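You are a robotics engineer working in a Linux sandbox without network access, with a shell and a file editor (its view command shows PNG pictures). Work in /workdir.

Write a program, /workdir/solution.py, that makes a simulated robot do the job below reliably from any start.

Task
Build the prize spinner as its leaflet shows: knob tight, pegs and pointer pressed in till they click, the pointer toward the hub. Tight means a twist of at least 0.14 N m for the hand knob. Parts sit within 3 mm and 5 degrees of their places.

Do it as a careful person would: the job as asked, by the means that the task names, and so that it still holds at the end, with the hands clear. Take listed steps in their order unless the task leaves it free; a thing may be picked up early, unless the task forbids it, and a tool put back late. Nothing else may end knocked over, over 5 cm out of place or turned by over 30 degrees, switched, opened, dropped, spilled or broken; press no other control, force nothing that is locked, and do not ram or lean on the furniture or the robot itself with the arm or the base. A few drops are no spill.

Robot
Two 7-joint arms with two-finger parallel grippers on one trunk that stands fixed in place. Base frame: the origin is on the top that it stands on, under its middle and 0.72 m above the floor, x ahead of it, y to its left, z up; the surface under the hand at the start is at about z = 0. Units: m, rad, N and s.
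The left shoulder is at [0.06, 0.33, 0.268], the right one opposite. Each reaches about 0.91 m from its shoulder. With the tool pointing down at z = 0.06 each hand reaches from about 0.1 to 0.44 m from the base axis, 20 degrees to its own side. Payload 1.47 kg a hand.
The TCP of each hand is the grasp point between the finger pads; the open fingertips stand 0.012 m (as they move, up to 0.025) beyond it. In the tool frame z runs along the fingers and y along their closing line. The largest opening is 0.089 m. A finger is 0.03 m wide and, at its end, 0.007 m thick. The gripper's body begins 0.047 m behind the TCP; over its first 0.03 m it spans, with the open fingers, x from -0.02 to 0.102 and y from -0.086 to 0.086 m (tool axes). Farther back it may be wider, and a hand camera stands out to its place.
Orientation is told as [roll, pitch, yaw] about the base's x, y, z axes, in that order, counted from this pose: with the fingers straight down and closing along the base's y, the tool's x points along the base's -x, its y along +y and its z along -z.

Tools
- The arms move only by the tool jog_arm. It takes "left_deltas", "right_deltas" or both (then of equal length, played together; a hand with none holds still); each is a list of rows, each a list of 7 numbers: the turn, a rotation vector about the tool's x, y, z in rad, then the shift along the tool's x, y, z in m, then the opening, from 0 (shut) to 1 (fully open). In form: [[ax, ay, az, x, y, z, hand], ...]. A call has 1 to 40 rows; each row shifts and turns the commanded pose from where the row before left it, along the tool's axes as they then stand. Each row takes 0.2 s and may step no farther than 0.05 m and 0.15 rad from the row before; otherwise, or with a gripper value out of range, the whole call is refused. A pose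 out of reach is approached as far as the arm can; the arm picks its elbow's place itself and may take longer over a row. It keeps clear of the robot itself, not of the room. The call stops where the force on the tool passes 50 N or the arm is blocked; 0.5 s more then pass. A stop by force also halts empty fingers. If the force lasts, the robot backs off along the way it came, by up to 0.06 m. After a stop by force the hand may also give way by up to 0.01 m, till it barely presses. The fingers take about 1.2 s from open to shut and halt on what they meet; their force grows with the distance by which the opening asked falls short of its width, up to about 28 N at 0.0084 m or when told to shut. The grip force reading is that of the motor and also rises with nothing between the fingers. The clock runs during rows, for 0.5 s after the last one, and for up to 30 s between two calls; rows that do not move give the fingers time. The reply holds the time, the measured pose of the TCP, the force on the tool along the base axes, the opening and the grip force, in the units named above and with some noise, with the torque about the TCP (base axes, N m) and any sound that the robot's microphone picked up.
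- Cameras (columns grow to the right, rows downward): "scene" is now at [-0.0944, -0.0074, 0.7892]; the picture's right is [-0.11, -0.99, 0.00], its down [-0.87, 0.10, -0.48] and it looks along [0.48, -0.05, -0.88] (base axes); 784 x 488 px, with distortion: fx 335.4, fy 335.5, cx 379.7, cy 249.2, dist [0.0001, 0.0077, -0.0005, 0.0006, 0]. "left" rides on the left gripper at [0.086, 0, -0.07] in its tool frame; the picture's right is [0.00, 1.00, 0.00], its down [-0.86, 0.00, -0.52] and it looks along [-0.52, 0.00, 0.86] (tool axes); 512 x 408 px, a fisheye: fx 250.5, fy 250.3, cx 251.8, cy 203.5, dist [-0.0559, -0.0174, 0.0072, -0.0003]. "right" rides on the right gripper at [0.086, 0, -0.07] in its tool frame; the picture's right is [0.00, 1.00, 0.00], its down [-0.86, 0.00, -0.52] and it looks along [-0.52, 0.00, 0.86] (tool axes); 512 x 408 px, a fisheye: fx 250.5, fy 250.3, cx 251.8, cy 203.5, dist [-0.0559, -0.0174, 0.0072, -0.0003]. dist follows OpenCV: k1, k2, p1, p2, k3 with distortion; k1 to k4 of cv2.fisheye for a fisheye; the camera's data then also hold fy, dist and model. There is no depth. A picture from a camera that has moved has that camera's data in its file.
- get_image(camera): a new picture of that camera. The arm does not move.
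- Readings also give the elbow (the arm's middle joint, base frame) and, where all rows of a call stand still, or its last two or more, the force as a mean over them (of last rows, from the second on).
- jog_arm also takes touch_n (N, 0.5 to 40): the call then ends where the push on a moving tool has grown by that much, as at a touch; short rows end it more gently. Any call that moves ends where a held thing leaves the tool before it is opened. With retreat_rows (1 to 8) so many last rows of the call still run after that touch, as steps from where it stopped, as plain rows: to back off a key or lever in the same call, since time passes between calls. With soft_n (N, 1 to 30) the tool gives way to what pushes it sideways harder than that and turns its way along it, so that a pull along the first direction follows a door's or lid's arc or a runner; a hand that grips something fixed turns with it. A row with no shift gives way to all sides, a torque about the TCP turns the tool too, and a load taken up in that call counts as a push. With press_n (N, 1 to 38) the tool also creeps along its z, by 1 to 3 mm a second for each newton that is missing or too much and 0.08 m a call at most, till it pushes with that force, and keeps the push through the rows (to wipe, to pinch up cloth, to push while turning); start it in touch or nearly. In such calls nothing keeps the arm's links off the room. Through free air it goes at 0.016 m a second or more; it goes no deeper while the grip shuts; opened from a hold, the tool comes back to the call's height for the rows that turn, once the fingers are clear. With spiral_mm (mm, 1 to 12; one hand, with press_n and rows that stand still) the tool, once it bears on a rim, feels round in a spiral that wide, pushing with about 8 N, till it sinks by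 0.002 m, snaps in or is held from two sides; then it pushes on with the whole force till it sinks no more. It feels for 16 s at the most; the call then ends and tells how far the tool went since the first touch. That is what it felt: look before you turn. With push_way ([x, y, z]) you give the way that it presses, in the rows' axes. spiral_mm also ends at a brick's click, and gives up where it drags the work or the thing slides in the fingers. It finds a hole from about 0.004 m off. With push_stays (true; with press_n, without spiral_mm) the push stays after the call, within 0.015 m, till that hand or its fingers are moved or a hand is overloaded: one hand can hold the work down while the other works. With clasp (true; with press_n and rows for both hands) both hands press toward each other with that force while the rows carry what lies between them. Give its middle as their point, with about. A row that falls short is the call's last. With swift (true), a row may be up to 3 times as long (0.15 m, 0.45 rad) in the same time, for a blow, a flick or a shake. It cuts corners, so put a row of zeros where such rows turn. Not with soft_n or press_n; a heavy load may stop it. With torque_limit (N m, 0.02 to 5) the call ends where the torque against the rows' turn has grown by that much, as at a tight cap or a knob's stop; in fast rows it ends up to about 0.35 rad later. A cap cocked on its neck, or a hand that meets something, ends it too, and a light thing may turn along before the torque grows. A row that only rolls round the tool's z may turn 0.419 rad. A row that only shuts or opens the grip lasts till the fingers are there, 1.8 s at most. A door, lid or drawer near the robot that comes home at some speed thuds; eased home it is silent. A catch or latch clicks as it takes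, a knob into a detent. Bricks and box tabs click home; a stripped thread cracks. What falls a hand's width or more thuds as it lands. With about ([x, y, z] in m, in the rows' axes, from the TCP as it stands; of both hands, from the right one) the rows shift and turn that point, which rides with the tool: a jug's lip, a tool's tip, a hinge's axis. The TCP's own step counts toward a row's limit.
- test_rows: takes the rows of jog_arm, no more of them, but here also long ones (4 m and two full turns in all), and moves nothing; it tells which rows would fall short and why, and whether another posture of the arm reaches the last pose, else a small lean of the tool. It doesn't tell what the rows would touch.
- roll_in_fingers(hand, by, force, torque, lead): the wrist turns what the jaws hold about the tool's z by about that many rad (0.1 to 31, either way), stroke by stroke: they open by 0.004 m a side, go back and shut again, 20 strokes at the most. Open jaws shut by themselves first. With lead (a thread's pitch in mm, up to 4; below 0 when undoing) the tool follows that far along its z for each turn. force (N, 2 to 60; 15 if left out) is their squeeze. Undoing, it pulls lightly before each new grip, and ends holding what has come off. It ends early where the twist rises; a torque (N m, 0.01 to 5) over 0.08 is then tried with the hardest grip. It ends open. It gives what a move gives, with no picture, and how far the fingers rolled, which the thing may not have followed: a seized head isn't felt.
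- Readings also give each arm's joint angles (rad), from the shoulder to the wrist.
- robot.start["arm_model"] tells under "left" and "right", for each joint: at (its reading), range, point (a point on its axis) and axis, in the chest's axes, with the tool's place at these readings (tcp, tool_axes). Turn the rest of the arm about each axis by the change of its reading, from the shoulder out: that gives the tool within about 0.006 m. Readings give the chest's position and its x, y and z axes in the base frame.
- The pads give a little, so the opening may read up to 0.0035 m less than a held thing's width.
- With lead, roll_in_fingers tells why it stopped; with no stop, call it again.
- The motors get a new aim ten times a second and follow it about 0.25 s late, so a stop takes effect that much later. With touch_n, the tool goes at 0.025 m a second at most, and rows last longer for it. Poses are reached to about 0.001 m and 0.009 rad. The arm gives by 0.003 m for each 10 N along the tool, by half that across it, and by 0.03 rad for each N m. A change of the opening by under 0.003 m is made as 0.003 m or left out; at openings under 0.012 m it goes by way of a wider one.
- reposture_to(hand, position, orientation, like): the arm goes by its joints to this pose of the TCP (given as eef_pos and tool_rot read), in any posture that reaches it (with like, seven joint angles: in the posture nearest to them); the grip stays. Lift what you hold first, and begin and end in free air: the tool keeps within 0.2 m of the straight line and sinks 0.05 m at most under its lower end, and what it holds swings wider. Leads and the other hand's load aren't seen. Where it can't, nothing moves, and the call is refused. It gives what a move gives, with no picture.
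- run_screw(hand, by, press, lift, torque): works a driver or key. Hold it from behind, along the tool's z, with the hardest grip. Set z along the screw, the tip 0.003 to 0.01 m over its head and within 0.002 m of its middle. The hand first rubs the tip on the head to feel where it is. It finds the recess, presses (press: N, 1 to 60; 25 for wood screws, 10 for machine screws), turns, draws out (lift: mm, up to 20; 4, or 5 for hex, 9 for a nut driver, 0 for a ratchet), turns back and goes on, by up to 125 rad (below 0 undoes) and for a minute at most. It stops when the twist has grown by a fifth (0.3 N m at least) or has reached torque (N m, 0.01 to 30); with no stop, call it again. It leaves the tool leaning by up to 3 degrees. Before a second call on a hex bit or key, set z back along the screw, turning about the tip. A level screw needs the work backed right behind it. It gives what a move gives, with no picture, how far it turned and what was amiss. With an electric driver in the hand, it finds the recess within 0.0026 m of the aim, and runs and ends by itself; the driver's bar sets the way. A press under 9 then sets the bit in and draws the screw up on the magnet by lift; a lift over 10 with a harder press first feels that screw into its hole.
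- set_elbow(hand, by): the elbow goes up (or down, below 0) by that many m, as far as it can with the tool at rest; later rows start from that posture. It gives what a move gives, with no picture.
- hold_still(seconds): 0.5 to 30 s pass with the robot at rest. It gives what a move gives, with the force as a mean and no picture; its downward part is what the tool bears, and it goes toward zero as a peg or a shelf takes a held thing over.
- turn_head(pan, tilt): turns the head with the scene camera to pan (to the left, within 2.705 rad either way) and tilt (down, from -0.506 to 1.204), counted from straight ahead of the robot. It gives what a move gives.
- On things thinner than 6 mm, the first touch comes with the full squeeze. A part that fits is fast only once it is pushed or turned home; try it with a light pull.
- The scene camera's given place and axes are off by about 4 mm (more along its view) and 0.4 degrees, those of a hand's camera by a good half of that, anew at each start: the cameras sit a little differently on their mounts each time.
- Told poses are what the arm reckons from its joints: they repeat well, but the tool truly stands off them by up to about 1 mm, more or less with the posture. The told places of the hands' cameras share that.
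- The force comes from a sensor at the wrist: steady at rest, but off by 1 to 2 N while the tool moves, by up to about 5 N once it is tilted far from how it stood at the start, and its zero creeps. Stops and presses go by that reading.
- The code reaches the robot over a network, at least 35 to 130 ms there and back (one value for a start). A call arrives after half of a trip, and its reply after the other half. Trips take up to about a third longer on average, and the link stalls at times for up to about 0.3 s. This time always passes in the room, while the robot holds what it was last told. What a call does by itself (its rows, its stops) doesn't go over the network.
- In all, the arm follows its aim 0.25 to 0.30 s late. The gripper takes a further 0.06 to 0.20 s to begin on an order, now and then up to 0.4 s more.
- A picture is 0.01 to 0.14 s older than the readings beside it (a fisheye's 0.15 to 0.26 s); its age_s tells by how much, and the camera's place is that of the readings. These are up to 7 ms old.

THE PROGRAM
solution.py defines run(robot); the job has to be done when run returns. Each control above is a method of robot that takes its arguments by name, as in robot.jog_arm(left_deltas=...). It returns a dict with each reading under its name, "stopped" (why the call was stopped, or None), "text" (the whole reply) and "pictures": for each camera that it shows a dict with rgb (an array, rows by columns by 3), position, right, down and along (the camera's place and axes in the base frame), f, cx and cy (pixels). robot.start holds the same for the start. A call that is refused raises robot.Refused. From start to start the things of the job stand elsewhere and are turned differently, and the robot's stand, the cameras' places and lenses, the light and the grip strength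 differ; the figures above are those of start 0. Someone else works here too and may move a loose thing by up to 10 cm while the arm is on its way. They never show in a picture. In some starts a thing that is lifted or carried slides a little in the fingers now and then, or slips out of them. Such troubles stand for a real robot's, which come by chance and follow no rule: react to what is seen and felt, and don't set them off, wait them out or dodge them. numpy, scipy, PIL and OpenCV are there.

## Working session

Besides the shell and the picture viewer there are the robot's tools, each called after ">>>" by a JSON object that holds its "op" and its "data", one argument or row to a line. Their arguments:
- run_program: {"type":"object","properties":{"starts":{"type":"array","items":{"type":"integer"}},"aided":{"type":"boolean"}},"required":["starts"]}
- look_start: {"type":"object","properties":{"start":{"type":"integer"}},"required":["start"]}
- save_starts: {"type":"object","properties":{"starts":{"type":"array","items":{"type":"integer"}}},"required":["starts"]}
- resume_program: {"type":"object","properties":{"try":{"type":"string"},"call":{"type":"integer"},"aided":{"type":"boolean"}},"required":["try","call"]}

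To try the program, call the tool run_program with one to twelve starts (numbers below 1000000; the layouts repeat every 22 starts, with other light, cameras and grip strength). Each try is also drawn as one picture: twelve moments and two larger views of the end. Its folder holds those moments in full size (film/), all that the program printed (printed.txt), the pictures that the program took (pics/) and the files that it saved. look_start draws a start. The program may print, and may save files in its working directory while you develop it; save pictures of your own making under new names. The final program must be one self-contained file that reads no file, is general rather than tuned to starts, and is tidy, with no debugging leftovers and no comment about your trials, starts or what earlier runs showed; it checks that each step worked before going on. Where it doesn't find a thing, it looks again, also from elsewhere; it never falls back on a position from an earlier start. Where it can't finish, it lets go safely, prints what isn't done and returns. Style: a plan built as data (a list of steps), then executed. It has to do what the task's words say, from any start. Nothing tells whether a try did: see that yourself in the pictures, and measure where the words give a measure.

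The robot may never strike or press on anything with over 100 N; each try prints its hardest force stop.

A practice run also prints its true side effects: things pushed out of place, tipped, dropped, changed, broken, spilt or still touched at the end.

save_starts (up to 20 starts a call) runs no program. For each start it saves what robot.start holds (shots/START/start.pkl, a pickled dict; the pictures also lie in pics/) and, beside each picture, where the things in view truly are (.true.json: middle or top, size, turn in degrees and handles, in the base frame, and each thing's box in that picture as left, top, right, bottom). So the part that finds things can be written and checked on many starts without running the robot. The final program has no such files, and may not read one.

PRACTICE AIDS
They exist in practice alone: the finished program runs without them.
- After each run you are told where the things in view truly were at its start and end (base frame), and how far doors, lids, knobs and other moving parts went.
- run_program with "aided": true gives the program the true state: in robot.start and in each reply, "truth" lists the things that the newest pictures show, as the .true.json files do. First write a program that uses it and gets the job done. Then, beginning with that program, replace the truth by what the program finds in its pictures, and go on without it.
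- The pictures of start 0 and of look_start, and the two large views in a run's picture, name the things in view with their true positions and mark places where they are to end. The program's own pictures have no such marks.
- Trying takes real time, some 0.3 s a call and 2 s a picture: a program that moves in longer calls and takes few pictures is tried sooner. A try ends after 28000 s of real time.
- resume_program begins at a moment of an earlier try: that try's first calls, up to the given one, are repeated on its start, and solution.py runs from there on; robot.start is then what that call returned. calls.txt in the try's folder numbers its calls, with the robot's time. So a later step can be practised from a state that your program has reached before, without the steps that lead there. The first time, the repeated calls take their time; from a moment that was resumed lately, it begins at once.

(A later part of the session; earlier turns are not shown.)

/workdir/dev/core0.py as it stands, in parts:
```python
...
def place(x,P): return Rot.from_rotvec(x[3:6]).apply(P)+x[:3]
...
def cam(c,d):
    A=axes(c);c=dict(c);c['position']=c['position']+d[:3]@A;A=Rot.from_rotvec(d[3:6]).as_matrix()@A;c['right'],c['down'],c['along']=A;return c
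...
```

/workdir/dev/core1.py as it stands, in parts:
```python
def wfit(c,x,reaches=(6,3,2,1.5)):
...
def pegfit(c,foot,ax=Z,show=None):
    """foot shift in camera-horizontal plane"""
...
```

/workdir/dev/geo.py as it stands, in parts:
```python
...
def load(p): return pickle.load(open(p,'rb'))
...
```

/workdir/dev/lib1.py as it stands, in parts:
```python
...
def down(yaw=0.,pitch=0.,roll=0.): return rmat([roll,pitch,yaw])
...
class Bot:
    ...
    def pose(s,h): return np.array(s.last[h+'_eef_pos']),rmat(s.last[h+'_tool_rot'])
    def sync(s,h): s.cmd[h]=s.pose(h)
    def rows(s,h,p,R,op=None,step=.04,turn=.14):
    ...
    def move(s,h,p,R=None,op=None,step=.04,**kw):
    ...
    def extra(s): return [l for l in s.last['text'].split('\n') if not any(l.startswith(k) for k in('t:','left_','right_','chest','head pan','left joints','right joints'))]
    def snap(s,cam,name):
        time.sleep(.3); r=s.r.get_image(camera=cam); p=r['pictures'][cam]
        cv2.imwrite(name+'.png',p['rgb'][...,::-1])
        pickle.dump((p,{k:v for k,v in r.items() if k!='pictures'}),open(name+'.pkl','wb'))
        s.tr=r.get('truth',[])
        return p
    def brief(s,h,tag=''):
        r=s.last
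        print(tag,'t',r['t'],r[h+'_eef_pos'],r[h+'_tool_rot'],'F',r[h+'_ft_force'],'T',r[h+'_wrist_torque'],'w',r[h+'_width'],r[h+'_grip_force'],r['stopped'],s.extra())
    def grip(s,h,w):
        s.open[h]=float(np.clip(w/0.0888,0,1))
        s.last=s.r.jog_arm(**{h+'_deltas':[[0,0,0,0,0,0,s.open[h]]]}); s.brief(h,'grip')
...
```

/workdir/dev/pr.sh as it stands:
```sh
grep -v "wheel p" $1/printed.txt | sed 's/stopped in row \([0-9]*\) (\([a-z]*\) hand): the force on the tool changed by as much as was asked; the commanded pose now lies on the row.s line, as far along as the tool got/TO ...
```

```bash
cd /workdir && sh dev/pr.sh runs/013_start0 | sed 's/\[[^][]*,[^][]*,[^][]*,[^][]*,[^][]*,[^][]*,[^][]*\] \[/[/'
```

```text
move right [ 0.2456 -0.1447  0.124 ] err [0.2 0.4 0.1] [-0.06  0.02 -0.11] None [0.4, 0.5, 0.4] []
hole [ 243.9931 -149.6032   68.2019] foot [ 244.61   -148.7518   83.1   ] [-0.0005 -0.0003  0.0411]
move right [ 0.2452 -0.1452  0.1107] err [-0.5 -0.   0.8] [-0.02  0.12 -0.19] None [0.6, 1.0, 0.0] []
  foot err [-0.5667 -0.0252  0.    ]
move right [ 0.2456 -0.1452  0.1107] err [ 0.  -0.1  0.5] [-0.06  0.02 -0.17] None [0.3, 0.3, 0.2] []
  foot err [ 0.4124 -0.1474  0.    ]
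move right [ 0.2453 -0.1451  0.1107] err [ 0.3 -0.2  0.5] [-0.02  0.12 -0.19] None [0.3, 0.3, 0.1] []
  foot err [ 0.3333 -0.1252  0.    ]
move right [ 0.245  -0.145   0.1107] err [ 0.6 -0.3  0.5] [-0.02  0.12 -0.19] None [0.3, 0.4, 0.0] []
  foot err [ 0.3333 -0.1252  0.    ]
move right [ 0.2448 -0.1449  0.1107] err [ 0.8 -0.4  0.5] [-0.02  0.12 -0.19] None [0.4, 0.3, 0.0] []
move right [ 0.2448 -0.1449  0.1097] err [-0.2 -0.3  0.3] [-0.02  0.12 -0.19] None [0.7, 0.4, 0.3] []
   foot-hole [-0.7894  0.2394  0.5473] wheel [ 0.2857  0.0542 -2.5256]
     [([0.243, -0.15, 0.084], 0, [0.069, 0.099])] [([0.278, -0.077, 0.072], -93.0, 0)]
move right [ 0.2448 -0.1449  0.1087] err [-0.2  0.1  0.1] [ 0.09  0.09 -0.19] None [0.7, 0.6, 0.9] []
   foot-hole [-0.5431  0.6245  0.1111] wheel [ 0.9624 -0.05   -2.7751]
     [([0.244, -0.149, 0.082], 0, [0.067, 0.097])] [([0.278, -0.077, 0.072], -93.0, 1)]
move right [ 0.2448 -0.1449  0.1077] err [0.1 0.3 0.3] [-0.02  0.12 -0.19] None [0.5, 0.6, 1.1] []
   foot-hole [-0.0209  0.9649  0.0649] wheel [ 1.2903 -0.3871 -2.8734]
     [([0.244, -0.149, 0.082], 0, [0.067, 0.097])] [([0.278, -0.077, 0.073], -93.0, 1)]
move right [ 0.2448 -0.1449  0.1067] err [0.3 0.2 0.5] [ 0.09  0.09 -0.19] None [0.6, 0.6, 1.3] []
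   foot-hole [ 0.0053  0.5582 -0.5042] wheel [ 1.3893 -0.7431 -3.0614]
     [([0.244, -0.149, 0.081], 0, [0.066, 0.096])] [([0.278, -0.077, 0.073], -93.0, 2)]
move right [ 0.2448 -0.1449  0.1057] err [0.1 0.3 0.9] [-0.02  0.12 -0.19] None [0.5, 0.4, 1.9] []
   foot-hole [-0.0088  0.3907 -0.4036] wheel [ 1.7168 -0.8548 -3.0322]
     [([0.244, -0.149, 0.08], 0, [0.065, 0.095])] [([0.278, -0.077, 0.073], -93.0, 2)]
move right [ 0.2448 -0.1449  0.1047] err [0.3 0.6 1.4] [-0.02  0.12 -0.19] None [0.4, 0.0, 2.9] []
   foot-hole [ 0.0175  0.5033 -0.8939] wheel [ 1.9052 -0.8842 -3.0742]
     [([0.244, -0.149, 0.08], 0, [0.065, 0.095])] [([0.278, -0.077, 0.073], -93.0, 2)]
move right [ 0.2448 -0.1449  0.1037] err [0.2 0.7 1.6] [-0.02  0.12 -0.19] None [0.1, -0.3, 4.5] []
   foot-hole [ 0.0603  0.639  -1.5106] wheel [ 1.9894 -0.8594 -3.0482]
     [([0.244, -0.149, 0.079], 0, [0.064, 0.094])] [([0.278, -0.077, 0.073], -93.0, 2)]
move right [ 0.2448 -0.1449  0.1027] err [0.3 0.7 2.3] [-0.14  0.15 -0.19] None [-0.2, -0.7, 5.7] []
   foot-hole [ 0.1031  0.5177 -1.728 ] wheel [ 2.0225 -0.9216 -3.0632]
     [([0.244, -0.149, 0.078], 0, [0.063, 0.094])] [([0.278, -0.077, 0.073], -93.0, 2)]
move right [ 0.2448 -0.1449  0.1017] err [0.8 0.4 2.7] [-0.06  0.02 -0.11] None [0.0, -0.2, 7.4] []
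   foot-hole [ 0.0216  0.3452 -2.3   ] wheel [ 2.1301 -0.8587 -2.7161]
     [([0.244, -0.149, 0.078], 0, [0.063, 0.093])] [([0.278, -0.077, 0.073], -93.0, 2)]
move right [ 0.2448 -0.1449  0.1007] err [1.1 0.5 3.4] [-0.14  0.15 -0.14] None [-0.7, -1.4, 8.4] []
   foot-hole [ 0.2038  0.7278 -2.59  ] wheel [ 2.1484 -0.8455 -2.6363]
     [([0.244, -0.149, 0.078], 0, [0.063, 0.093])] [([0.278, -0.077, 0.073], -93.0, 2)]
move right [ 0.2448 -0.1449  0.0997] err [0.8 0.8 3.6] [-0.06  0.02 -0.11] None [0.5, -0.4, 9.0] []
   foot-hole [ 0.0531  0.9335 -3.3454] wheel [ 2.2849 -0.8394 -2.7468]
     [([0.244, -0.149, 0.077], 1, [0.062, 0.092])] [([0.278, -0.077, 0.073], -93.0, 2)]
move right [ 0.2448 -0.1449  0.0987] err [1.4 1.1 3.9] [-0.06  0.02 -0.11] None [-0.5, -0.6, 10.3] []
   foot-hole [ 0.3872  1.4898 -3.7652] wheel [ 2.3963 -0.8238 -2.3408]
     [([0.245, -0.149, 0.076], 2, [0.061, 0.092])] [([0.278, -0.077, 0.073], -92.0, 2)]
move right [ 0.2462 -0.1438  0.1016] err [-0.2  0.4  0.3] [ 0.1  -0.08  0.01] None [-0.3, -0.5, 12.1] []
   foot-hole [ 0.1772  1.7753 -4.325 ] wheel [ 2.4131 -0.9085 -2.456 ]
     [([0.245, -0.148, 0.076], 4, [0.061, 0.092])] [([0.278, -0.077, 0.073], -92.0, 2)]
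move right [ 0.2462 -0.1438  0.1006] err [0.  0.3 1.2] [ 0.1  -0.08  0.01] None [-0.2, 0.0, 12.9] []
   foot-hole [ 0.0108  1.7477 -4.3977] wheel [ 2.4005 -0.9013 -2.2489]
     [([0.245, -0.148, 0.076], 4, [0.06, 0.092])] [([0.278, -0.077, 0.073], -92.0, 2)]
move right [ 0.2462 -0.1438  0.0996] err [0.5 0.4 1.2] [ 0.19 -0.17  0.08] None [-0.2, 0.0, 13.2] []
   foot-hole [ 0.492   2.011  -5.4441] wheel [ 2.4542 -0.8988 -1.9577]
     [([0.245, -0.148, 0.076], 4, [0.06, 0.091])] [([0.278, -0.077, 0.073], -92.0, 2)]
```

```bash
cd /workdir && tail -n 3 runs/013_start0/calls.txt && cat dev/lib1.py dev/core0.py dev/core1.py > solution.py && cat >> solution.py <<'E'
def run(robot):
    b=Bot(robot); h='right'; b.strict=False
    d=np.r_[np.array([1.3498,0.1687,0.3812])/1e3,np.radians([-0.0213,-0.1495,-0.1574])]
    R=down(1.3,.2); b.cmd[h]=(np.array([.2462,-.1438,.0996]),R)
    x=np.array([.278,-.077,.068,0,0,-.045]); a=np.pi/8+5*np.pi/4
    def pegs(): print('    ',[(t['centre'],t['tilt'],t['foot_top_z']) for t in b.tr if t['name']=='wheel peg' and t['centre'][2]>.05],[(t['centre'],t['yaw'],t['tilt']) for t in b.tr if 'painted' in t['name']])
    for k in range(10):
        b.last=robot.jog_arm(right_deltas=[[0,0,0,*(R.T@[0,0,-.001]),0]]); b.brief(h)
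        b.snap(h,f'p{k}'); pegs()
        if 'click' in b.last['text'] or b.last['right_ft_force'][2]>32: break
    b.grip(h,.026); b.sync(h)
    b.move(h,b.cmd[h][0]+[0,0,.05]); c=cam(b.snap(h,'after'),d); pegs()
    x,m,k=wfit(c,x); hole=place(x,np.array([.08*np.cos(a),.08*np.sin(a),0]));print(x,hole)
    R=down(1.3)
    b.move(h,hole+[0,0,.07],R,op=0); b.grip(h,0)
    b.move(h,hole+[0,0,.04],R,touch_n=2); b.snap(h,'touch'); pegs()
    for k in range(14):
        b.last=robot.jog_arm(right_deltas=[[0,0,0,*(R.T@[0,0,-.001]),0]]); b.brief(h)
        b.snap(h,f'q{k}'); pegs()
        if b.last['right_ft_force'][2]>30: break
    b.sync(h); b.move(h,b.cmd[h][0]+[0,0,.06]); b.snap(h,'end'); pegs()
E
```

```text
179 356.6 s get_image
180 357.4 s jog_arm
181 357.7 s get_image
```

>>> {"op": "resume_program", "data": {
  "try": "runs/013_start0",
  "call": 180,
  "aided": true
}}

```text
start 0: the program ran to its end; ended at 393 s after 57 calls; force stops 0; side effects: none; picture: runs/014_start0/film.png
truly, at the start (base frame, m): spinner plinth middle [0.304, -0.084, 0.055], turned -91.0 degrees; axle collar middle [0.233, 0.322, 0.019], turned -91.0 degrees; thrust bearing middle [0.232, 0.247, 0.017], turned -91.0 degrees; thick washer middle [0.366, -0.402, 0.022], turned -91.0 degrees; painted wheel middle [0.405, 0.268, 0.026], turned -91.0 degrees; wheel peg middle [0.222, -0.228, 0.029], turned -1.0 degrees; wheel peg middle [0.222, -0.286, 0.029], turned -1.0 degrees; wheel peg middle [0.221, -0.344, 0.029], turned -1.0 degrees; wheel peg middle [0.221, -0.402, 0.029], turned -1.0 degrees; wheel peg middle [0.282, -0.228, 0.029], turned -1.0 degrees; wheel peg middle [0.282, -0.286, 0.029], turned -1.0 degrees; wheel peg middle [0.281, -0.344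, 0.029], turned -1.0 degrees; wheel peg middle [0.281, -0.402, 0.029], turned -1.0 degrees; hand knob middle [0.367, -0.324, 0.023], turned -1.0 degrees; wheel pointer middle [0.366, -0.244, 0.046], turned -91.0 degrees; spinner board middle [0.344, -0.034, 0.013], turned -91.0 degrees
truly, at the end (base frame, m): spinner plinth middle [0.303, -0.077, 0.055], turned -92.0 degrees; thick washer middle [0.278, -0.076, 0.088], turned -15.0 degrees; painted wheel middle [0.278, -0.076, 0.072], turned -92.0 degrees; wheel peg middle [0.223, -0.228, 0.029], turned -1.0 degrees; wheel peg middle [0.222, -0.286, 0.029], turned -1.0 degrees; wheel peg middle [0.222, -0.344, 0.029], turned -1.0 degrees; wheel peg middle [0.221, -0.402, 0.029], turned -1.0 degrees; wheel peg middle [0.245, -0.148, 0.079], turned 24.0 degrees; wheel peg middle [0.282, -0.286, 0.029], turned -1.0 degrees; wheel peg middle [0.282, -0.344, 0.029], turned -1.0 degrees; wheel peg middle [0.281, -0.402, 0.029], turned -1.0 degrees; hand knob middle [0.278, -0.077, 0.102], turned 127.0 degrees; wheel pointer middle [0.366, -0.244, 0.046], turned -91.0 degrees; spinner board middle [0.344, -0.034, 0.013], turned -91.0 degrees; leaflet middle [0.632, 0.17, 0.133], turned -90.0 degrees; leaflet middle [0.626, -0.291, 0.133], turned -92.0 degrees
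 380.1 [0.2463, -0.1485, 0.1157] [0.0, 0.005, 1.299] F [0.0, -0.3, 6.8] T [-0.04, 0.06, 0.01] w 0.0 22.1 None []
     [([0.245, -0.148, 0.076], 4, [0.061, 0.092])] [([0.278, -0.077, 0.073], -92.0, 2)]
 t 381.3 [0.2467, -0.148, 0.1156] [0.002, 0.007, 1.298] F [-1.0, -1.4, 9.5] T [-0.04, 0.09, 0.01] w 0.0 22.5 None []
     [([0.245, -0.148, 0.076], 5, [0.06, 0.092])] [([0.278, -0.077, 0.073], -92.0, 2)]
 t 382.4 [0.2466, -0.1481, 0.1152] [0.0, 0.005, 1.298] F [-0.7, -1.5, 10.9] T [-0.07, 0.07, 0.0] w 0.0 22.0 None []
     [([0.245, -0.148, 0.076], 6, [0.06, 0.092])] [([0.278, -0.077, 0.073], -92.0, 2)]
 t 383.5 [0.2467, -0.1478, 0.1149] [0.0, 0.005, 1.298] F [-1.2, -2.4, 13.7] T [-0.09, 0.09, 0.01] w 0.0 22.3 None []
     [([0.246, -0.148, 0.076], 6, [0.06, 0.092])] [([0.278, -0.077, 0.073], -92.0, 2)]
 t 384.6 [0.2473, -0.1477, 0.1147] [-0.002, 0.004, 1.3] F [-1.0, -1.9, 15.7] T [-0.07, 0.1, 0.01] w 0.0 22.1 None []
     [([0.246, -0.148, 0.076], 7, [0.06, 0.092])] [([0.278, -0.077, 0.073], -92.0, 3)]
 t 385.8 [0.2473, -0.1475, 0.1146] [-0.002, 0.004, 1.298] F [-0.9, -2.3, 17.7] T [-0.09, 0.09, 0.0] w 0.0 21.8 None []
     [([0.246, -0.148, 0.076], 7, [0.06, 0.092])] [([0.278, -0.077, 0.073], -92.0, 3)]
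 t 386.9 [0.2473, -0.1473, 0.1145] [-0.004, 0.003, 1.299] F [-0.8, -2.6, 18.1] T [-0.09, 0.1, 0.0] w 0.0 21.5 None []
     [([0.246, -0.148, 0.076], 7, [0.06, 0.092])] [([0.278, -0.077, 0.073], -92.0, 3)]
 t 388.0 [0.2473, -0.1471, 0.1145] [-0.004, 0.003, 1.299] F [-1.2, -3.2, 20.3] T [-0.11, 0.1, 0.0] w 0.0 21.9 None []
     [([0.246, -0.147, 0.075], 8, [0.059, 0.091])] [([0.278, -0.077, 0.073], -92.0, 3)]
 t 389.2 [0.2477, -0.1467, 0.1143] [-0.004, 0.003, 1.299] F [-1.7, -4.0, 22.6] T [-0.14, 0.12, 0.0] w 0.0 21.9 None []
     [([0.246, -0.147, 0.075], 9, [0.059, 0.091])] [([0.278, -0.077, 0.073], -92.0, 3)]
 t 390.3 [0.248, -0.1467, 0.1141] [-0.005, 0.002, 1.299] F [-1.1, -3.5, 24.3] T [-0.11, 0.12, 0.0] w 0.0 21.9 None []
     [([0.246, -0.147, 0.075], 10, [0.059, 0.091])] [([0.278, -0.077, 0.073], -92.0, 3)]
 t 391.4 [0.2484, -0.1464, 0.114] [-0.005, 0.002, 1.299] F [-1.6, -3.8, 26.6] T [-0.17, 0.12, -0.01] w 0.0 22.5 None []
     [([0.247, -0.147, 0.075], 11, [0.059, 0.091])] [([0.278, -0.077, 0.073], -92.0, 3)]
move right [ 0.2484 -0.1464  0.174 ] err [ -2.4  -3.  -12.2] [-0.06  0.43 -0.  ] None [0.5, 0.1, 0.0] [0.141, -0.826, 0.611, 2.805, 0.485, 1.119, 2.201] []
     [([0.245, -0.148, 0.079], 5, [0.063, 0.095])] [([0.278, -0.076, 0.072], -92.0, 0)]
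```

```bash
cd /workdir && cat > dev/pr.sh <<'E'
grep -v "wheel p" $1/printed.txt | sed 's/stopped in row \([0-9]*\) (\([a-z]*\) hand): the force on the tool changed by as much as was asked; the commanded pose now lies on the row.s line, as far along as the tool got/TOUCH\1/g' | sed 's/\[[^][]*,[^][]*,[^][]*,[^][]*,[^][]*,[^][]*,[^][]*\] \[/[/' | cut -c1-${2:-330}
E
sh dev/pr.sh runs/014_start0
```

```text
 t 358.1 [0.2464, -0.1432, 0.1001] [-0.004, 0.197, 1.297] F [0.4, -0.1, 13.5] T [-0.13, 0.04, 0.0] w 0.0115 28.1 None []
     [([0.245, -0.148, 0.076], 4, [0.06, 0.091])] [([0.278, -0.077, 0.073], -92.0, 2)]
 t 359.3 [0.2467, -0.1432, 0.0991] [-0.002, 0.199, 1.298] F [-0.2, 0.0, 13.6] T [-0.15, 0.1, 0.01] w 0.0115 27.8 None []
     [([0.246, -0.148, 0.076], 4, [0.06, 0.091])] [([0.278, -0.077, 0.073], -92.0, 2)]
 t 360.5 [0.2466, -0.1429, 0.0983] [-0.002, 0.199, 1.298] F [-0.5, -0.1, 14.2] T [-0.09, 0.07, 0.01] w 0.0115 27.6 None []
     [([0.246, -0.148, 0.076], 5, [0.06, 0.091])] [([0.278, -0.077, 0.073], -92.0, 3)]
 t 361.6 [0.2465, -0.143, 0.0974] [-0.004, 0.199, 1.296] F [0.1, -0.3, 14.3] T [-0.14, 0.03, 0.0] w 0.0115 27.9 None []
     [([0.245, -0.148, 0.076], 5, [0.06, 0.091])] [([0.278, -0.077, 0.073], -92.0, 3)]
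 t 362.7 [0.2467, -0.1428, 0.0967] [-0.004, 0.199, 1.296] F [0.2, -0.9, 14.6] T [-0.14, 0.05, -0.01] w 0.0115 27.7 None []
     [([0.245, -0.148, 0.076], 5, [0.06, 0.091])] [([0.278, -0.077, 0.073], -92.0, 3)]
 t 363.9 [0.2471, -0.1427, 0.095] [-0.002, 0.199, 1.298] F [-0.5, -0.8, 14.6] T [-0.16, 0.14, 0.0] w 0.0115 28.0 None []
     [([0.246, -0.148, 0.076], 5, [0.06, 0.091])] [([0.278, -0.077, 0.073], -92.0, 3)]
 t 365.0 [0.2469, -0.1426, 0.0946] [-0.003, 0.199, 1.298] F [0.0, -1.1, 16.1] T [-0.16, 0.13, -0.01] w 0.0115 27.8 None []
     [([0.246, -0.148, 0.076], 5, [0.06, 0.091])] [([0.278, -0.077, 0.073], -92.0, 3)]
 t 366.1 [0.2469, -0.1426, 0.0946] [-0.003, 0.199, 1.298] F [-0.1, -1.0, 16.0] T [-0.18, 0.13, 0.0] w 0.0115 28.2 None []
     [([0.246, -0.148, 0.076], 5, [0.06, 0.091])] [([0.278, -0.077, 0.073], -92.0, 3)]
 t 367.2 [0.2472, -0.1424, 0.0931] [-0.003, 0.199, 1.297] F [0.1, -1.8, 17.1] T [-0.16, 0.08, -0.01] w 0.0115 27.4 None []
     [([0.246, -0.148, 0.075], 5, [0.06, 0.091])] [([0.278, -0.077, 0.073], -92.0, 3)]
 t 368.4 [0.2473, -0.1425, 0.0929] [-0.004, 0.197, 1.298] F [0.4, -0.3, 17.4] T [-0.13, 0.11, 0.01] w 0.0115 27.8 None []
     [([0.246, -0.148, 0.075], 5, [0.06, 0.091])] [([0.278, -0.077, 0.073], -92.0, 3)]
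grip t 370.8 [0.2471, -0.1428, 0.094] [-0.004, 0.197, 1.298] F [0.5, 0.4, 1.0] T [-0.04, 0.06, 0.0] w 0.0256 0.0 None []
move right [ 0.2471 -0.1428  0.144 ] err [-2.7 -2.2 -8.3] [ 0.1  -0.08  0.07] None [0.9, 0.5, 0.2] []
     [([0.245, -0.148, 0.079], 6, [0.063, 0.095])] [([0.278, -0.076, 0.072], -92.0, 0)]
[ 0.2787 -0.0768  0.0683 -0.001  -0.0014 -0.0434] [ 0.2449 -0.1494  0.0683]
move right [ 0.2449 -0.1494  0.1383] err [ 0.5  0.9 -0.3] [-0.25  0.19 -0.06] None [0.5, 0.2, 0.0] []
grip t 373.9 [0.2455, -0.1485, 0.138] [0.002, 0.007, 1.299] F [0.5, 0.3, -0.1] T [-0.04, 0.07, 0.01] w 0.0 22.5 None []
move right [ 0.2449 -0.1494  0.1083] err [1.1 0.3 7.9] [-0.36  0.22 -0.06] TOUCH1 [0.2, 0.3, 1.6] ["TOUCH1"]
     [([0.245, -0.148, 0.077], 3, [0.061, 0.092])] [([0.278, -0.077, 0.073], -92.0, 2)]
 t 376.8 [0.2461, -0.149, 0.1161] [0.002, 0.007, 1.299] F [0.1, 0.1, 2.7] T [-0.06, 0.05, 0.01] w 0.0 22.4 None []
     [([0.245, -0.148, 0.077], 4, [0.061, 0.092])] [([0.278, -0.077, 0.073], -92.0, 2)]
 t 377.9 [0.2456, -0.1486, 0.1158] [0.002, 0.007, 1.299] F [0.2, -0.2, 4.7] T [-0.07, 0.06, 0.01] w 0.0 22.2 None []
     [([0.245, -0.148, 0.077], 4, [0.061, 0.092])] [([0.278, -0.077, 0.073], -93.0, 2)]
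 t 379.0 [0.246, -0.1488, 0.1157] [0.002, 0.005, 1.299] F [-0.3, -0.3, 6.9] T [-0.04, 0.05, 0.01] w 0.0 22.1 None []
     [([0.245, -0.148, 0.076], 4, [0.061, 0.092])] [([0.278, -0.077, 0.073], -92.0, 2)]
 t 380.1 [0.2463, -0.1485, 0.1157] [0.0, 0.005, 1.299] F [0.0, -0.3, 6.8] T [-0.04, 0.06, 0.01] w 0.0 22.1 None []
     [([0.245, -0.148, 0.076], 4, [0.061, 0.092])] [([0.278, -0.077, 0.073], -92.0, 2)]
 t 381.3 [0.2467, -0.148, 0.1156] [0.002, 0.007, 1.298] F [-1.0, -1.4, 9.5] T [-0.04, 0.09, 0.01] w 0.0 22.5 None []
     [([0.245, -0.148, 0.076], 5, [0.06, 0.092])] [([0.278, -0.077, 0.073], -92.0, 2)]
 t 382.4 [0.2466, -0.1481, 0.1152] [0.0, 0.005, 1.298] F [-0.7, -1.5, 10.9] T [-0.07, 0.07, 0.0] w 0.0 22.0 None []
     [([0.245, -0.148, 0.076], 6, [0.06, 0.092])] [([0.278, -0.077, 0.073], -92.0, 2)]
 t 383.5 [0.2467, -0.1478, 0.1149] [0.0, 0.005, 1.298] F [-1.2, -2.4, 13.7] T [-0.09, 0.09, 0.01] w 0.0 22.3 None []
     [([0.246, -0.148, 0.076], 6, [0.06, 0.092])] [([0.278, -0.077, 0.073], -92.0, 2)]
 t 384.6 [0.2473, -0.1477, 0.1147] [-0.002, 0.004, 1.3] F [-1.0, -1.9, 15.7] T [-0.07, 0.1, 0.01] w 0.0 22.1 None []
     [([0.246, -0.148, 0.076], 7, [0.06, 0.092])] [([0.278, -0.077, 0.073], -92.0, 3)]
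 t 385.8 [0.2473, -0.1475, 0.1146] [-0.002, 0.004, 1.298] F [-0.9, -2.3, 17.7] T [-0.09, 0.09, 0.0] w 0.0 21.8 None []
     [([0.246, -0.148, 0.076], 7, [0.06, 0.092])] [([0.278, -0.077, 0.073], -92.0, 3)]
 t 386.9 [0.2473, -0.1473, 0.1145] [-0.004, 0.003, 1.299] F [-0.8, -2.6, 18.1] T [-0.09, 0.1, 0.0] w 0.0 21.5 None []
     [([0.246, -0.148, 0.076], 7, [0.06, 0.092])] [([0.278, -0.077, 0.073], -92.0, 3)]
 t 388.0 [0.2473, -0.1471, 0.1145] [-0.004, 0.003, 1.299] F [-1.2, -3.2, 20.3] T [-0.11, 0.1, 0.0] w 0.0 21.9 None []
     [([0.246, -0.147, 0.075], 8, [0.059, 0.091])] [([0.278, -0.077, 0.073], -92.0, 3)]
 t 389.2 [0.2477, -0.1467, 0.1143] [-0.004, 0.003, 1.299] F [-1.7, -4.0, 22.6] T [-0.14, 0.12, 0.0] w 0.0 21.9 None []
     [([0.246, -0.147, 0.075], 9, [0.059, 0.091])] [([0.278, -0.077, 0.073], -92.0, 3)]
 t 390.3 [0.248, -0.1467, 0.1141] [-0.005, 0.002, 1.299] F [-1.1, -3.5, 24.3] T [-0.11, 0.12, 0.0] w 0.0 21.9 None []
     [([0.246, -0.147, 0.075], 10, [0.059, 0.091])] [([0.278, -0.077, 0.073], -92.0, 3)]
 t 391.4 [0.2484, -0.1464, 0.114] [-0.005, 0.002, 1.299] F [-1.6, -3.8, 26.6] T [-0.17, 0.12, -0.01] w 0.0 22.5 None []
     [([0.247, -0.147, 0.075], 11, [0.059, 0.091])] [([0.278, -0.077, 0.073], -92.0, 3)]
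move right [ 0.2484 -0.1464  0.174 ] err [ -2.4  -3.  -12.2] [-0.06  0.43 -0.  ] None [0.5, 0.1, 0.0] []
     [([0.245, -0.148, 0.079], 5, [0.063, 0.095])] [([0.278, -0.076, 0.072], -92.0, 0)]
```

```bash
cd /workdir && cat dev/lib1.py dev/core0.py dev/core1.py > solution.py && cat >> solution.py <<'E'
def run(robot):
    b=Bot(robot); h='right'; b.strict=False
    d=np.r_[np.array([1.3498,0.1687,0.3812])/1e3,np.radians([-0.0213,-0.1495,-0.1574])]
    R=down(1.3,.2); b.cmd[h]=(np.array([.2456,-.1447,.112]),R)
    x=np.array([.278,-.077,.068,0,0,-.045]); a=np.pi/8+5*np.pi/4
    def pegs(): print('    ',[(t['centre'],t['tilt'],t['foot_top_z']) for t in b.tr if t['name']=='wheel peg' and t['centre'][2]>.05],[(t['centre'],t['yaw'],t['tilt']) for t in b.tr if 'painted' in t['name']])
    b.move(h,b.cmd[h][0]+[0,0,.012]); p,Rm=b.pose(h)
    c=cam(b.snap(h,'a'),d); x,m,k=wfit(c,x); hole=place(x,np.array([.08*np.cos(a),.08*np.sin(a),0]))
    foot,xx,_=pegfit(c,p+[-.001,-.005,-.041]); print('hole',hole*1e3,'foot',foot*1e3,xx); ft=Rm.T@(foot-p)
    out=hole-x[:3];out[2]=0;out/=np.linalg.norm(out)
    R=Rot.from_rotvec(np.cross(Z,out)*.04).as_matrix()@R
    off=np.zeros(3)
    def step(f,n=3,tol=.0004):
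        nonlocal off
        for i in range(n):
            b.last=robot.jog_arm(right_deltas=b.rows(h,f+off-R@ft,R)); b.cmd[h]=(f+off-R@ft,R)
            p,Rm=b.pose(h); e=(p+Rm@ft-f)
            print('  foot err',e*1e3,'z',(p+Rm@ft)[2]*1e3,b.last['right_ft_force'],b.last['right_wrist_torque'],b.extra()); e[2]=0
            if np.linalg.norm(e)<tol: break
            off=off-.6*e
    step(hole+[0,0,.001],5)
    h0=hole.copy()
    for k in range(22):
        step(h0+[0,0,-.001*k],2,.0005); p,Rm=b.pose(h)
        c=cam(b.snap(h,f'p{k}'),d); x,m,_=wfit(c,x); hole=place(x,np.array([.08*np.cos(a),.08*np.sin(a),0]))
        print('   foot-hole',(p+Rm@ft-hole)*1e3,'wheel',np.degrees(x[3:])); pegs()
        if b.last['right_ft_force'][2]>16: break
E
```

```text
(no output)
```

>>> {"op": "resume_program", "data": {
  "try": "runs/011_start0",
  "call": 144,
  "aided": true
}}

```text
start 0: the program ran to its end; ended at 369 s after 55 calls; force stops 0; side effects: spinner peg4 is still touched; picture: runs/015_start0/film.png
truly, at the start (base frame, m): spinner plinth middle [0.304, -0.084, 0.055], turned -91.0 degrees; axle collar middle [0.233, 0.322, 0.019], turned -91.0 degrees; thrust bearing middle [0.232, 0.247, 0.017], turned -91.0 degrees; thick washer middle [0.366, -0.402, 0.022], turned -91.0 degrees; painted wheel middle [0.405, 0.268, 0.026], turned -91.0 degrees; wheel peg middle [0.222, -0.228, 0.029], turned -1.0 degrees; wheel peg middle [0.222, -0.286, 0.029], turned -1.0 degrees; wheel peg middle [0.221, -0.344, 0.029], turned -1.0 degrees; wheel peg middle [0.221, -0.402, 0.029], turned -1.0 degrees; wheel peg middle [0.282, -0.228, 0.029], turned -1.0 degrees; wheel peg middle [0.282, -0.286, 0.029], turned -1.0 degrees; wheel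 peg middle [0.281, -0.344, 0.029], turned -1.0 degrees; wheel peg middle [0.281, -0.402, 0.029], turned -1.0 degrees; hand knob middle [0.367, -0.324, 0.023], turned -1.0 degrees; wheel pointer middle [0.366, -0.244, 0.046], turned -91.0 degrees; spinner board middle [0.344, -0.034, 0.013], turned -91.0 degrees
truly, at the end (base frame, m): spinner plinth middle [0.303, -0.078, 0.055], turned -92.0 degrees; thick washer middle [0.278, -0.077, 0.088], turned -16.0 degrees; painted wheel middle [0.278, -0.077, 0.073], turned -93.0 degrees; wheel peg middle [0.223, -0.228, 0.029], turned -1.0 degrees; wheel peg middle [0.222, -0.286, 0.029], turned -1.0 degrees; wheel peg middle [0.221, -0.344, 0.029], turned -1.0 degrees; wheel peg middle [0.221, -0.402, 0.029], turned -1.0 degrees; wheel peg middle [0.244, -0.15, 0.071], turned 29.0 degrees; wheel peg middle [0.282, -0.287, 0.029], turned -1.0 degrees; wheel peg middle [0.281, -0.345, 0.029], turned -1.0 degrees; hand knob middle [0.278, -0.077, 0.102], turned 127.0 degrees; wheel pointer middle [0.366, -0.244, 0.046], turned -91.0 degrees; spinner board middle [0.344, -0.034, 0.013], turned -91.0 degrees; leaflet middle [0.632, 0.17, 0.133], turned -90.0 degrees; leaflet middle [0.626, -0.291, 0.133], turned -92.0 degrees
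.1, 12.6] [-0.12, 0.08, 0.01] []
   foot-hole [-0.1998  0.4723 -5.179 ] wheel [ 2.383  -1.0083 -2.3214]
     [([0.245, -0.15, 0.076], 3, [0.06, 0.091])] [([0.278, -0.077, 0.073], -92.0, 2)]
  foot err [0.6333 0.1929 5.4043] z 59.648067065760706 [0.3, 0.4, 12.7] [-0.05, 0.04, 0.01] []
  foot err [0.6333 0.1929 5.4043] z 59.648067065760706 [0.4, 0.4, 12.6] [-0.05, 0.05, 0.01] []
   foot-hole [ 0.0548  0.0698 -5.6857] wheel [ 2.3249 -1.0897 -2.549 ]
     [([0.244, -0.15, 0.075], 4, [0.06, 0.091])] [([0.278, -0.077, 0.073], -92.0, 2)]
  foot err [-0.1191  0.3512  4.1932] z 57.43695125269545 [1.5, 2.5, 7.6] [0.1, -0.01, 0.02] []
   foot-hole [-0.2242 -0.0301 -8.1232] wheel [ 2.1483 -1.008  -2.8884]
     [([0.244, -0.15, 0.073], 5, [0.058, 0.089])] [([0.278, -0.077, 0.073], -93.0, 2)]
  foot err [-0.4443  0.8721  4.0987] z 56.342426844109205 [1.5, 1.5, 7.6] [0.04, 0.02, 0.0] []
  foot err [-0.1177  0.6938  3.9975] z 56.24129249619591 [1.2, 2.4, 7.9] [0.06, 0.01, 0.02] []
   foot-hole [-0.1468  0.3176 -9.2801] wheel [ 2.1354 -1.0681 -3.0061]
     [([0.244, -0.15, 0.072], 5, [0.056, 0.088])] [([0.278, -0.077, 0.073], -93.0, 2)]
  foot err [0.2823 0.1938 4.5975] z 55.84129249619591 [0.5, 1.8, 10.0] [0.01, 0.0, 0.04] []
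   foot-hole [-0.2507  0.0565 -9.5503] wheel [ 2.3965 -0.9423 -2.5406]
     [([0.244, -0.15, 0.072], 5, [0.056, 0.087])] [([0.278, -0.077, 0.073], -93.0, 2)]
  foot err [0.1557 0.2721 5.5987] z 55.842426844109205 [1.0, 1.8, 10.3] [0.01, -0.04, 0.01] []
   foot-hole [-0.1362  0.0579 -9.6484] wheel [ 2.3912 -0.9916 -2.6828]
     [([0.244, -0.15, 0.072], 5, [0.056, 0.087])] [([0.278, -0.077, 0.073], -93.0, 2)]
  foot err [0.0614 0.3718 6.2987] z 55.5424268441092 [0.7, 0.9, 12.4] [0.01, -0.01, 0.01] []
   foot-hole [-0.146   0.1441 -9.7876] wheel [ 2.3958 -1.0644 -2.7683]
     [([0.244, -0.15, 0.071], 5, [0.056, 0.087])] [([0.278, -0.077, 0.073], -93.0, 2)]
  foot err [-0.1608  0.3925  6.3043] z 54.5480670657607 [1.0, 0.6, 13.7] [-0.03, 0.05, -0.01] []
   foot-hole [ -0.332    0.1019 -10.8195] wheel [ 2.4082 -1.1104 -2.9156]
     [([0.244, -0.149, 0.071], 5, [0.056, 0.087])] [([0.278, -0.077, 0.073], -93.0, 3)]
  foot err [0.46   0.5146 6.4032] z 53.646933079256776 [0.2, 0.0, 14.5] [-0.03, 0.12, 0.02] []
  foot err [0.4837 0.551  6.3932] z 53.63695125269545 [1.2, 2.1, 13.2] [0.05, 0.07, 0.03] []
   foot-hole [  0.103    0.6301 -11.5123] wheel [ 2.4035 -1.0469 -2.5931]
     [([0.244, -0.15, 0.071], 4, [0.056, 0.087])] [([0.278, -0.077, 0.073], -93.0, 2)]
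```

```bash
cd /workdir && sh dev/pr.sh runs/015_start0
```

```text
move right [ 0.2456 -0.1447  0.124 ] err [0.2 0.4 0.1] [-0.06  0.02 -0.11] None [0.4, 0.5, 0.4] []
hole [ 243.9796 -149.6136   68.2438] foot [ 244.6026 -148.7287   83.1   ] [-0.0005 -0.0004  0.0412]
  foot err [-0.0981 -0.3703  0.5105] z 69.75430655974739 [0.7, 1.0, 0.0] [-0.14, 0.09, 0.0] []
  foot err [ 0.1795 -0.4495  0.2166] z 68.4603590887015 [0.0, 0.2, 0.4] [-0.08, 0.02, 0.02] []
   foot-hole [ 0.0206 -0.0608  0.1662] wheel [ 0.1736 -0.1867 -2.464 ]
     [([0.244, -0.15, 0.083], 4, [0.068, 0.099])] [([0.278, -0.077, 0.072], -92.0, 0)]
  foot err [-0.0205 -0.4495  0.2166] z 67.4603590887015 [0.2, 0.3, 0.6] [-0.07, 0.02, 0.02] []
   foot-hole [-0.4099 -0.095  -0.0847] wheel [ 0.8426 -0.3467 -2.4068]
     [([0.244, -0.15, 0.082], 4, [0.067, 0.098])] [([0.278, -0.077, 0.072], -92.0, 1)]
  foot err [ 0.1795 -0.2495  0.5166] z 66.76035908870148 [0.6, 0.4, 1.0] [-0.03, 0.06, 0.01] []
   foot-hole [-0.5426  0.0271 -0.1646] wheel [ 1.5222 -0.4251 -2.3638]
     [([0.244, -0.15, 0.081], 4, [0.066, 0.097])] [([0.278, -0.077, 0.073], -92.0, 1)]
  foot err [ 0.1795 -0.0495  0.4166] z 65.6603590887015 [0.3, 0.6, 1.5] [-0.06, 0.03, 0.01] []
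   foot-hole [-0.4486  0.0348 -0.6166] wheel [ 1.9192 -0.548  -2.3164]
     [([0.244, -0.15, 0.081], 4, [0.065, 0.096])] [([0.278, -0.077, 0.073], -92.0, 2)]
  foot err [ 0.3795 -0.2495  0.9166] z 65.1603590887015 [0.0, 0.1, 2.4] [-0.07, 0.06, 0.02] []
   foot-hole [-0.0394 -0.3675 -0.9582] wheel [ 1.8899 -0.6791 -2.4654]
     [([0.244, -0.15, 0.08], 4, [0.064, 0.095])] [([0.278, -0.077, 0.073], -92.0, 2)]
  foot err [ 0.2795 -0.1495  1.5166] z 64.76035908870148 [-0.2, -0.2, 2.9] [-0.07, 0.09, 0.01] []
   foot-hole [-0.1392 -0.3415 -1.1976] wheel [ 2.04   -0.6755 -2.4722]
     [([0.244, -0.15, 0.079], 4, [0.064, 0.095])] [([0.278, -0.077, 0.073], -93.0, 2)]
  foot err [0.0795 0.2505 1.8166] z 64.06035908870149 [-0.4, -0.3, 4.7] [-0.11, 0.08, 0.01] []
   foot-hole [-0.4279  0.0891 -1.6928] wheel [ 2.0981 -0.8408 -2.6265]
     [([0.244, -0.15, 0.079], 4, [0.063, 0.094])] [([0.278, -0.077, 0.073], -93.0, 2)]
  foot err [0.1571 0.1713 2.4228] z 63.66657617616436 [-0.9, -1.0, 6.2] [-0.12, 0.09, 0.01] []
   foot-hole [-0.4068  0.0148 -1.8181] wheel [ 2.2468 -0.8901 -2.5693]
     [([0.244, -0.15, 0.078], 4, [0.063, 0.094])] [([0.278, -0.077, 0.073], -92.0, 2)]
  foot err [0.5634 0.1704 2.8228] z 63.066576176164375 [-1.0, -1.5, 7.9] [-0.13, 0.11, 0.01] []
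  foot err [0.5634 0.1704 2.8228] z 63.066576176164375 [-0.9, -1.4, 7.7] [-0.15, 0.1, 0.01] []
   foot-hole [-0.2571  0.591  -2.4504] wheel [ 2.2494 -0.8086 -2.4257]
     [([0.244, -0.15, 0.078], 3, [0.062, 0.093])] [([0.278, -0.077, 0.073], -92.0, 2)]
  foot err [-0.0638  0.5491  3.0237] z 62.26746572726672 [-0.2, -1.6, 8.8] [-0.12, 0.09, 0.01] []
  foot err [0.2856 0.4496 3.0166] z 62.2603590887015 [-0.4, -0.5, 8.3] [-0.1, 0.09, 0.02] []
   foot-hole [ 0.0388  0.2137 -3.3842] wheel [ 2.0775 -0.9833 -2.7674]
     [([0.244, -0.15, 0.077], 3, [0.061, 0.092])] [([0.278, -0.077, 0.073], -93.0, 2)]
  foot err [0.181  0.6074 3.7114] z 61.95519669987959 [-0.1, -0.6, 9.8] [-0.13, 0.05, 0.01] []
  foot err [0.181  0.6074 3.6114] z 61.85519669987959 [-0.1, -0.4, 9.7] [-0.13, 0.06, 0.01] []
   foot-hole [-0.0582  0.1959 -3.5713] wheel [ 2.2339 -0.9578 -2.8112]
     [([0.244, -0.15, 0.077], 3, [0.061, 0.092])] [([0.278, -0.077, 0.073], -93.0, 2)]
  foot err [0.2378 0.5353 4.609 ] z 61.85273827453049 [0.1, 0.7, 9.8] [-0.07, 0.02, 0.02] []
  foot err [0.2378 0.4353 4.609 ] z 61.85273827453049 [0.1, 0.7, 9.8] [-0.06, 0.01, 0.03] []
   foot-hole [-0.1712  0.1922 -3.743 ] wheel [ 2.2514 -0.9321 -2.7763]
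     [([0.244, -0.15, 0.077], 3, [0.061, 0.092])] [([0.278, -0.077, 0.073], -93.0, 2)]
  foot err [0.3378 0.3353 5.109 ] z 61.35273827453049 [-0.3, -0.1, 11.7] [-0.07, 0.05, 0.02] []
   foot-hole [-0.2284  0.2103 -4.1983] wheel [ 2.2491 -0.998  -2.6182]
     [([0.244, -0.15, 0.076], 3, [0.061, 0.091])] [([0.278, -0.077, 0.073], -92.0, 2)]
  foot err [0.6378 0.5353 5.009 ] z 60.25273827453049 [-0.3, 0.0, 12.7] [-0.12, 0.09, 0.01] []
  foot err [0.7378 0.4353 5.009 ] z 60.25273827453049 [-0.2, -0.1, 12.6] [-0.12, 0.08, 0.01] []
   foot-hole [-0.1998  0.4723 -5.179 ] wheel [ 2.383  -1.0083 -2.3214]
     [([0.245, -0.15, 0.076], 3, [0.06, 0.091])] [([0.278, -0.077, 0.073], -92.0, 2)]
  foot err [0.6333 0.1929 5.4043] z 59.648067065760706 [0.3, 0.4, 12.7] [-0.05, 0.04, 0.01] []
  foot err [0.6333 0.1929 5.4043] z 59.648067065760706 [0.4, 0.4, 12.6] [-0.05, 0.05, 0.01] []
   foot-hole [ 0.0548  0.0698 -5.6857] wheel [ 2.3249 -1.0897 -2.549 ]
     [([0.244, -0.15, 0.075], 4, [0.06, 0.091])] [([0.278, -0.077, 0.073], -92.0, 2)]
  foot err [-0.1191  0.3512  4.1932] z 57.43695125269545 [1.5, 2.5, 7.6] [0.1, -0.01, 0.02] []
   foot-hole [-0.2242 -0.0301 -8.1232] wheel [ 2.1483 -1.008  -2.8884]
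     [([0.244, -0.15, 0.073], 5, [0.058, 0.089])] [([0.278, -0.077, 0.073], -93.0, 2)]
  foot err [-0.4443  0.8721  4.0987] z 56.342426844109205 [1.5, 1.5, 7.6] [0.04, 0.02, 0.0] []
  foot err [-0.1177  0.6938  3.9975] z 56.24129249619591 [1.2, 2.4, 7.9] [0.06, 0.01, 0.02] []
   foot-hole [-0.1468  0.3176 -9.2801] wheel [ 2.1354 -1.0681 -3.0061]
     [([0.244, -0.15, 0.072], 5, [0.056, 0.088])] [([0.278, -0.077, 0.073], -93.0, 2)]
  foot err [0.2823 0.1938 4.5975] z 55.84129249619591 [0.5, 1.8, 10.0] [0.01, 0.0, 0.04] []
   foot-hole [-0.2507  0.0565 -9.5503] wheel [ 2.3965 -0.9423 -2.5406]
     [([0.244, -0.15, 0.072], 5, [0.056, 0.087])] [([0.278, -0.077, 0.073], -93.0, 2)]
  foot err [0.1557 0.2721 5.5987] z 55.842426844109205 [1.0, 1.8, 10.3] [0.01, -0.04, 0.01] []
   foot-hole [-0.1362  0.0579 -9.6484] wheel [ 2.3912 -0.9916 -2.6828]
     [([0.244, -0.15, 0.072], 5, [0.056, 0.087])] [([0.278, -0.077, 0.073], -93.0, 2)]
  foot err [0.0614 0.3718 6.2987] z 55.5424268441092 [0.7, 0.9, 12.4] [0.01, -0.01, 0.01] []
   foot-hole [-0.146   0.1441 -9.7876] wheel [ 2.3958 -1.0644 -2.7683]
     [([0.244, -0.15, 0.071], 5, [0.056, 0.087])] [([0.278, -0.077, 0.073], -93.0, 2)]
  foot err [-0.1608  0.3925  6.3043] z 54.5480670657607 [1.0, 0.6, 13.7] [-0.03, 0.05, -0.01] []
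   foot-hole [ -0.332    0.1019 -10.8195] wheel [ 2.4082 -1.1104 -2.9156]
     [([0.244, -0.149, 0.071], 5, [0.056, 0.087])] [([0.278, -0.077, 0.073], -93.0, 3)]
  foot err [0.46   0.5146 6.4032] z 53.646933079256776 [0.2, 0.0, 14.5] [-0.03, 0.12, 0.02] []
  foot err [0.4837 0.551  6.3932] z 53.63695125269545 [1.2, 2.1, 13.2] [0.05, 0.07, 0.03] []
   foot-hole [  0.103    0.6301 -11.5123] wheel [ 2.4035 -1.0469 -2.5931]
     [([0.244, -0.15, 0.071], 4, [0.056, 0.087])] [([0.278, -0.077, 0.073], -93.0, 2)]
```

```bash
cd /workdir && python - <<'E'
import pickle,glob
for k in range(22):
    try: p,r=pickle.load(open(f'runs/015_start0/p{k}.pkl','rb'))
    except Exception as e: continue
    print(k,repr(r['text']),[x for x in r if x not in('truth','text')])
print([t for t in r['truth'] if 'peg' in t['name']][:8])
E
tail -3 runs/015_start0/calls.txt; grep -rn "heard" runs/*/printed.txt | cut -c1-220
```

```text
0 'taken' ['stopped', 'taken']
1 'taken' ['stopped', 'taken']
2 'taken' ['stopped', 'taken']
3 'taken' ['stopped', 'taken']
4 'taken' ['stopped', 'taken']
5 'taken' ['stopped', 'taken']
6 'taken' ['stopped', 'taken']
7 'taken' ['stopped', 'taken']
8 'taken' ['stopped', 'taken']
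9 'taken' ['stopped', 'taken']
10 'taken' ['stopped', 'taken']
11 'taken' ['stopped', 'taken']
12 'taken' ['stopped', 'taken']
13 'taken' ['stopped', 'taken']
14 'taken' ['stopped', 'taken']
15 'taken' ['stopped', 'taken']
16 'taken' ['stopped', 'taken']
17 'taken' ['stopped', 'taken']
18 'taken' ['stopped', 'taken']
19 'taken' ['stopped', 'taken']
20 'taken' ['stopped', 'taken']
21 'taken' ['stopped', 'taken']
[{'name': 'wheel peg', 'centre': [0.223, -0.228, 0.029], 'size': [0.012, 0.012, 0.03], 'yaw': -1.0, 'tilt': 0, 'foot_top_z': [0.014, 0.044]}, {'name': 'wheel peg', 'centre': [0.222, -0.286, 0.029], 'size': [0.012, 0.012, 0.03], 'yaw': -1.0, 'tilt': 0, 'foot_top_z': [0.014, 0.044]}, {'name': 'wheel peg', 'centre': [0.221, -0.344, 0.029], 'size': [0.012, 0.012, 0.03], 'yaw': -1.0, 'tilt': 0, 'foot_top_z': [0.014, 0.044]}, {'name': 'wheel peg', 'centre': [0.221, -0.402, 0.029], 'size': [0.012, 0.012, 0.03], 'yaw': -1.0, 'tilt': 0, 'foot_top_z': [0.014, 0.044]}, {'name': 'wheel peg', 'centre': [0.244, -0.15, 0.071], 'size': [0.012, 0.012, 0.03], 'yaw': 29.0, 'tilt': 4, 'foot_top_z': [0.056, 0.087]}, {'name': 'wheel peg', 'centre': [0.282, -0.287, 0.029], 'size': [0.012, 0.012, 0.03], 'yaw': -1.0, 'tilt': 0, 'foot_top_z': [0.014, 0.044]}, {'name': 'wheel peg', 'centre': [0.281, -0.345, 0.029], 'size': [0.012, 0.012, 0.03], 'yaw': -1.0, 'tilt': 0, 'foot_top_z': [0.014, 0.044]}]
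197 367.8 s jog_arm
198 368.5 s jog_arm
199 368.9 s get_image
runs/006_start0/printed.txt:47:grip t 63.1 [0.2656, 0.0721, 0.1485] [0.0, 0.199, -0.005] F [-0.3, 0.3, -0.2] T [-0.04, -0.04, 0.01] w 0.0449 0.1 None ['heard: thud']
runs/012_start0/printed.txt:48:grip t 357.0 [0.2482, -0.1424, 0.0939] [-0.005, 0.197, 1.297] F [0.4, 0.3, 0.5] T [-0.08, 0.08, 0.01] w 0.0264 0.0 None ['heard: thud']
```

```bash
cd /workdir && cat dev/lib1.py dev/core0.py dev/core1.py > solution.py && cat >> solution.py <<'E'
def run(robot):
    b=Bot(robot); h='right'; b.strict=False
    d=np.r_[np.array([1.3498,0.1687,0.3812])/1e3,np.radians([-0.0213,-0.1495,-0.1574])]
    x=np.array([.278,-.077,.068,0,0,-.045]); a=np.pi/8+5*np.pi/4
    def pegs(): print('    ',[(t['centre'],t['tilt'],t['foot_top_z']) for t in b.tr if t['name']=='wheel peg' and t['centre'][2]>.05],[(t['centre'],t['yaw'],t['tilt']) for t in b.tr if 'painted' in t['name']])
    R=b.pose(h)[1]
    b.last=robot.jog_arm(right_deltas=[[0,0,0,*(R.T@[0,0,.003]),0]]); b.brief(h); b.snap(h,'a'); pegs()
    b.last=robot.jog_arm(right_deltas=[[0,0,0,*(R.T@[0,0,.003]),0]]); b.brief(h); b.snap(h,'a'); pegs()
    b.grip(h,.026); b.sync(h); b.snap(h,'a'); pegs()
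    b.move(h,b.cmd[h][0]+[0,0,.05]); c=cam(b.snap(h,'after'),d); pegs()
    x,m,k=wfit(c,x); hole=place(x,np.array([.08*np.cos(a),.08*np.sin(a),0]));print(x,hole)
    R=b.cmd[h][1]; tip=R@[0,0,.0249]
    b.move(h,hole+[0,0,.005]-tip,R); b.grip(h,0)
    for k in range(8):
        b.last=robot.jog_arm(right_deltas=[[0,0,0,*(R.T@[0,0,.001]),0]]); b.brief(h)
        b.snap(h,f'q{k}'); pegs()
E
```

```text
(no output)
```

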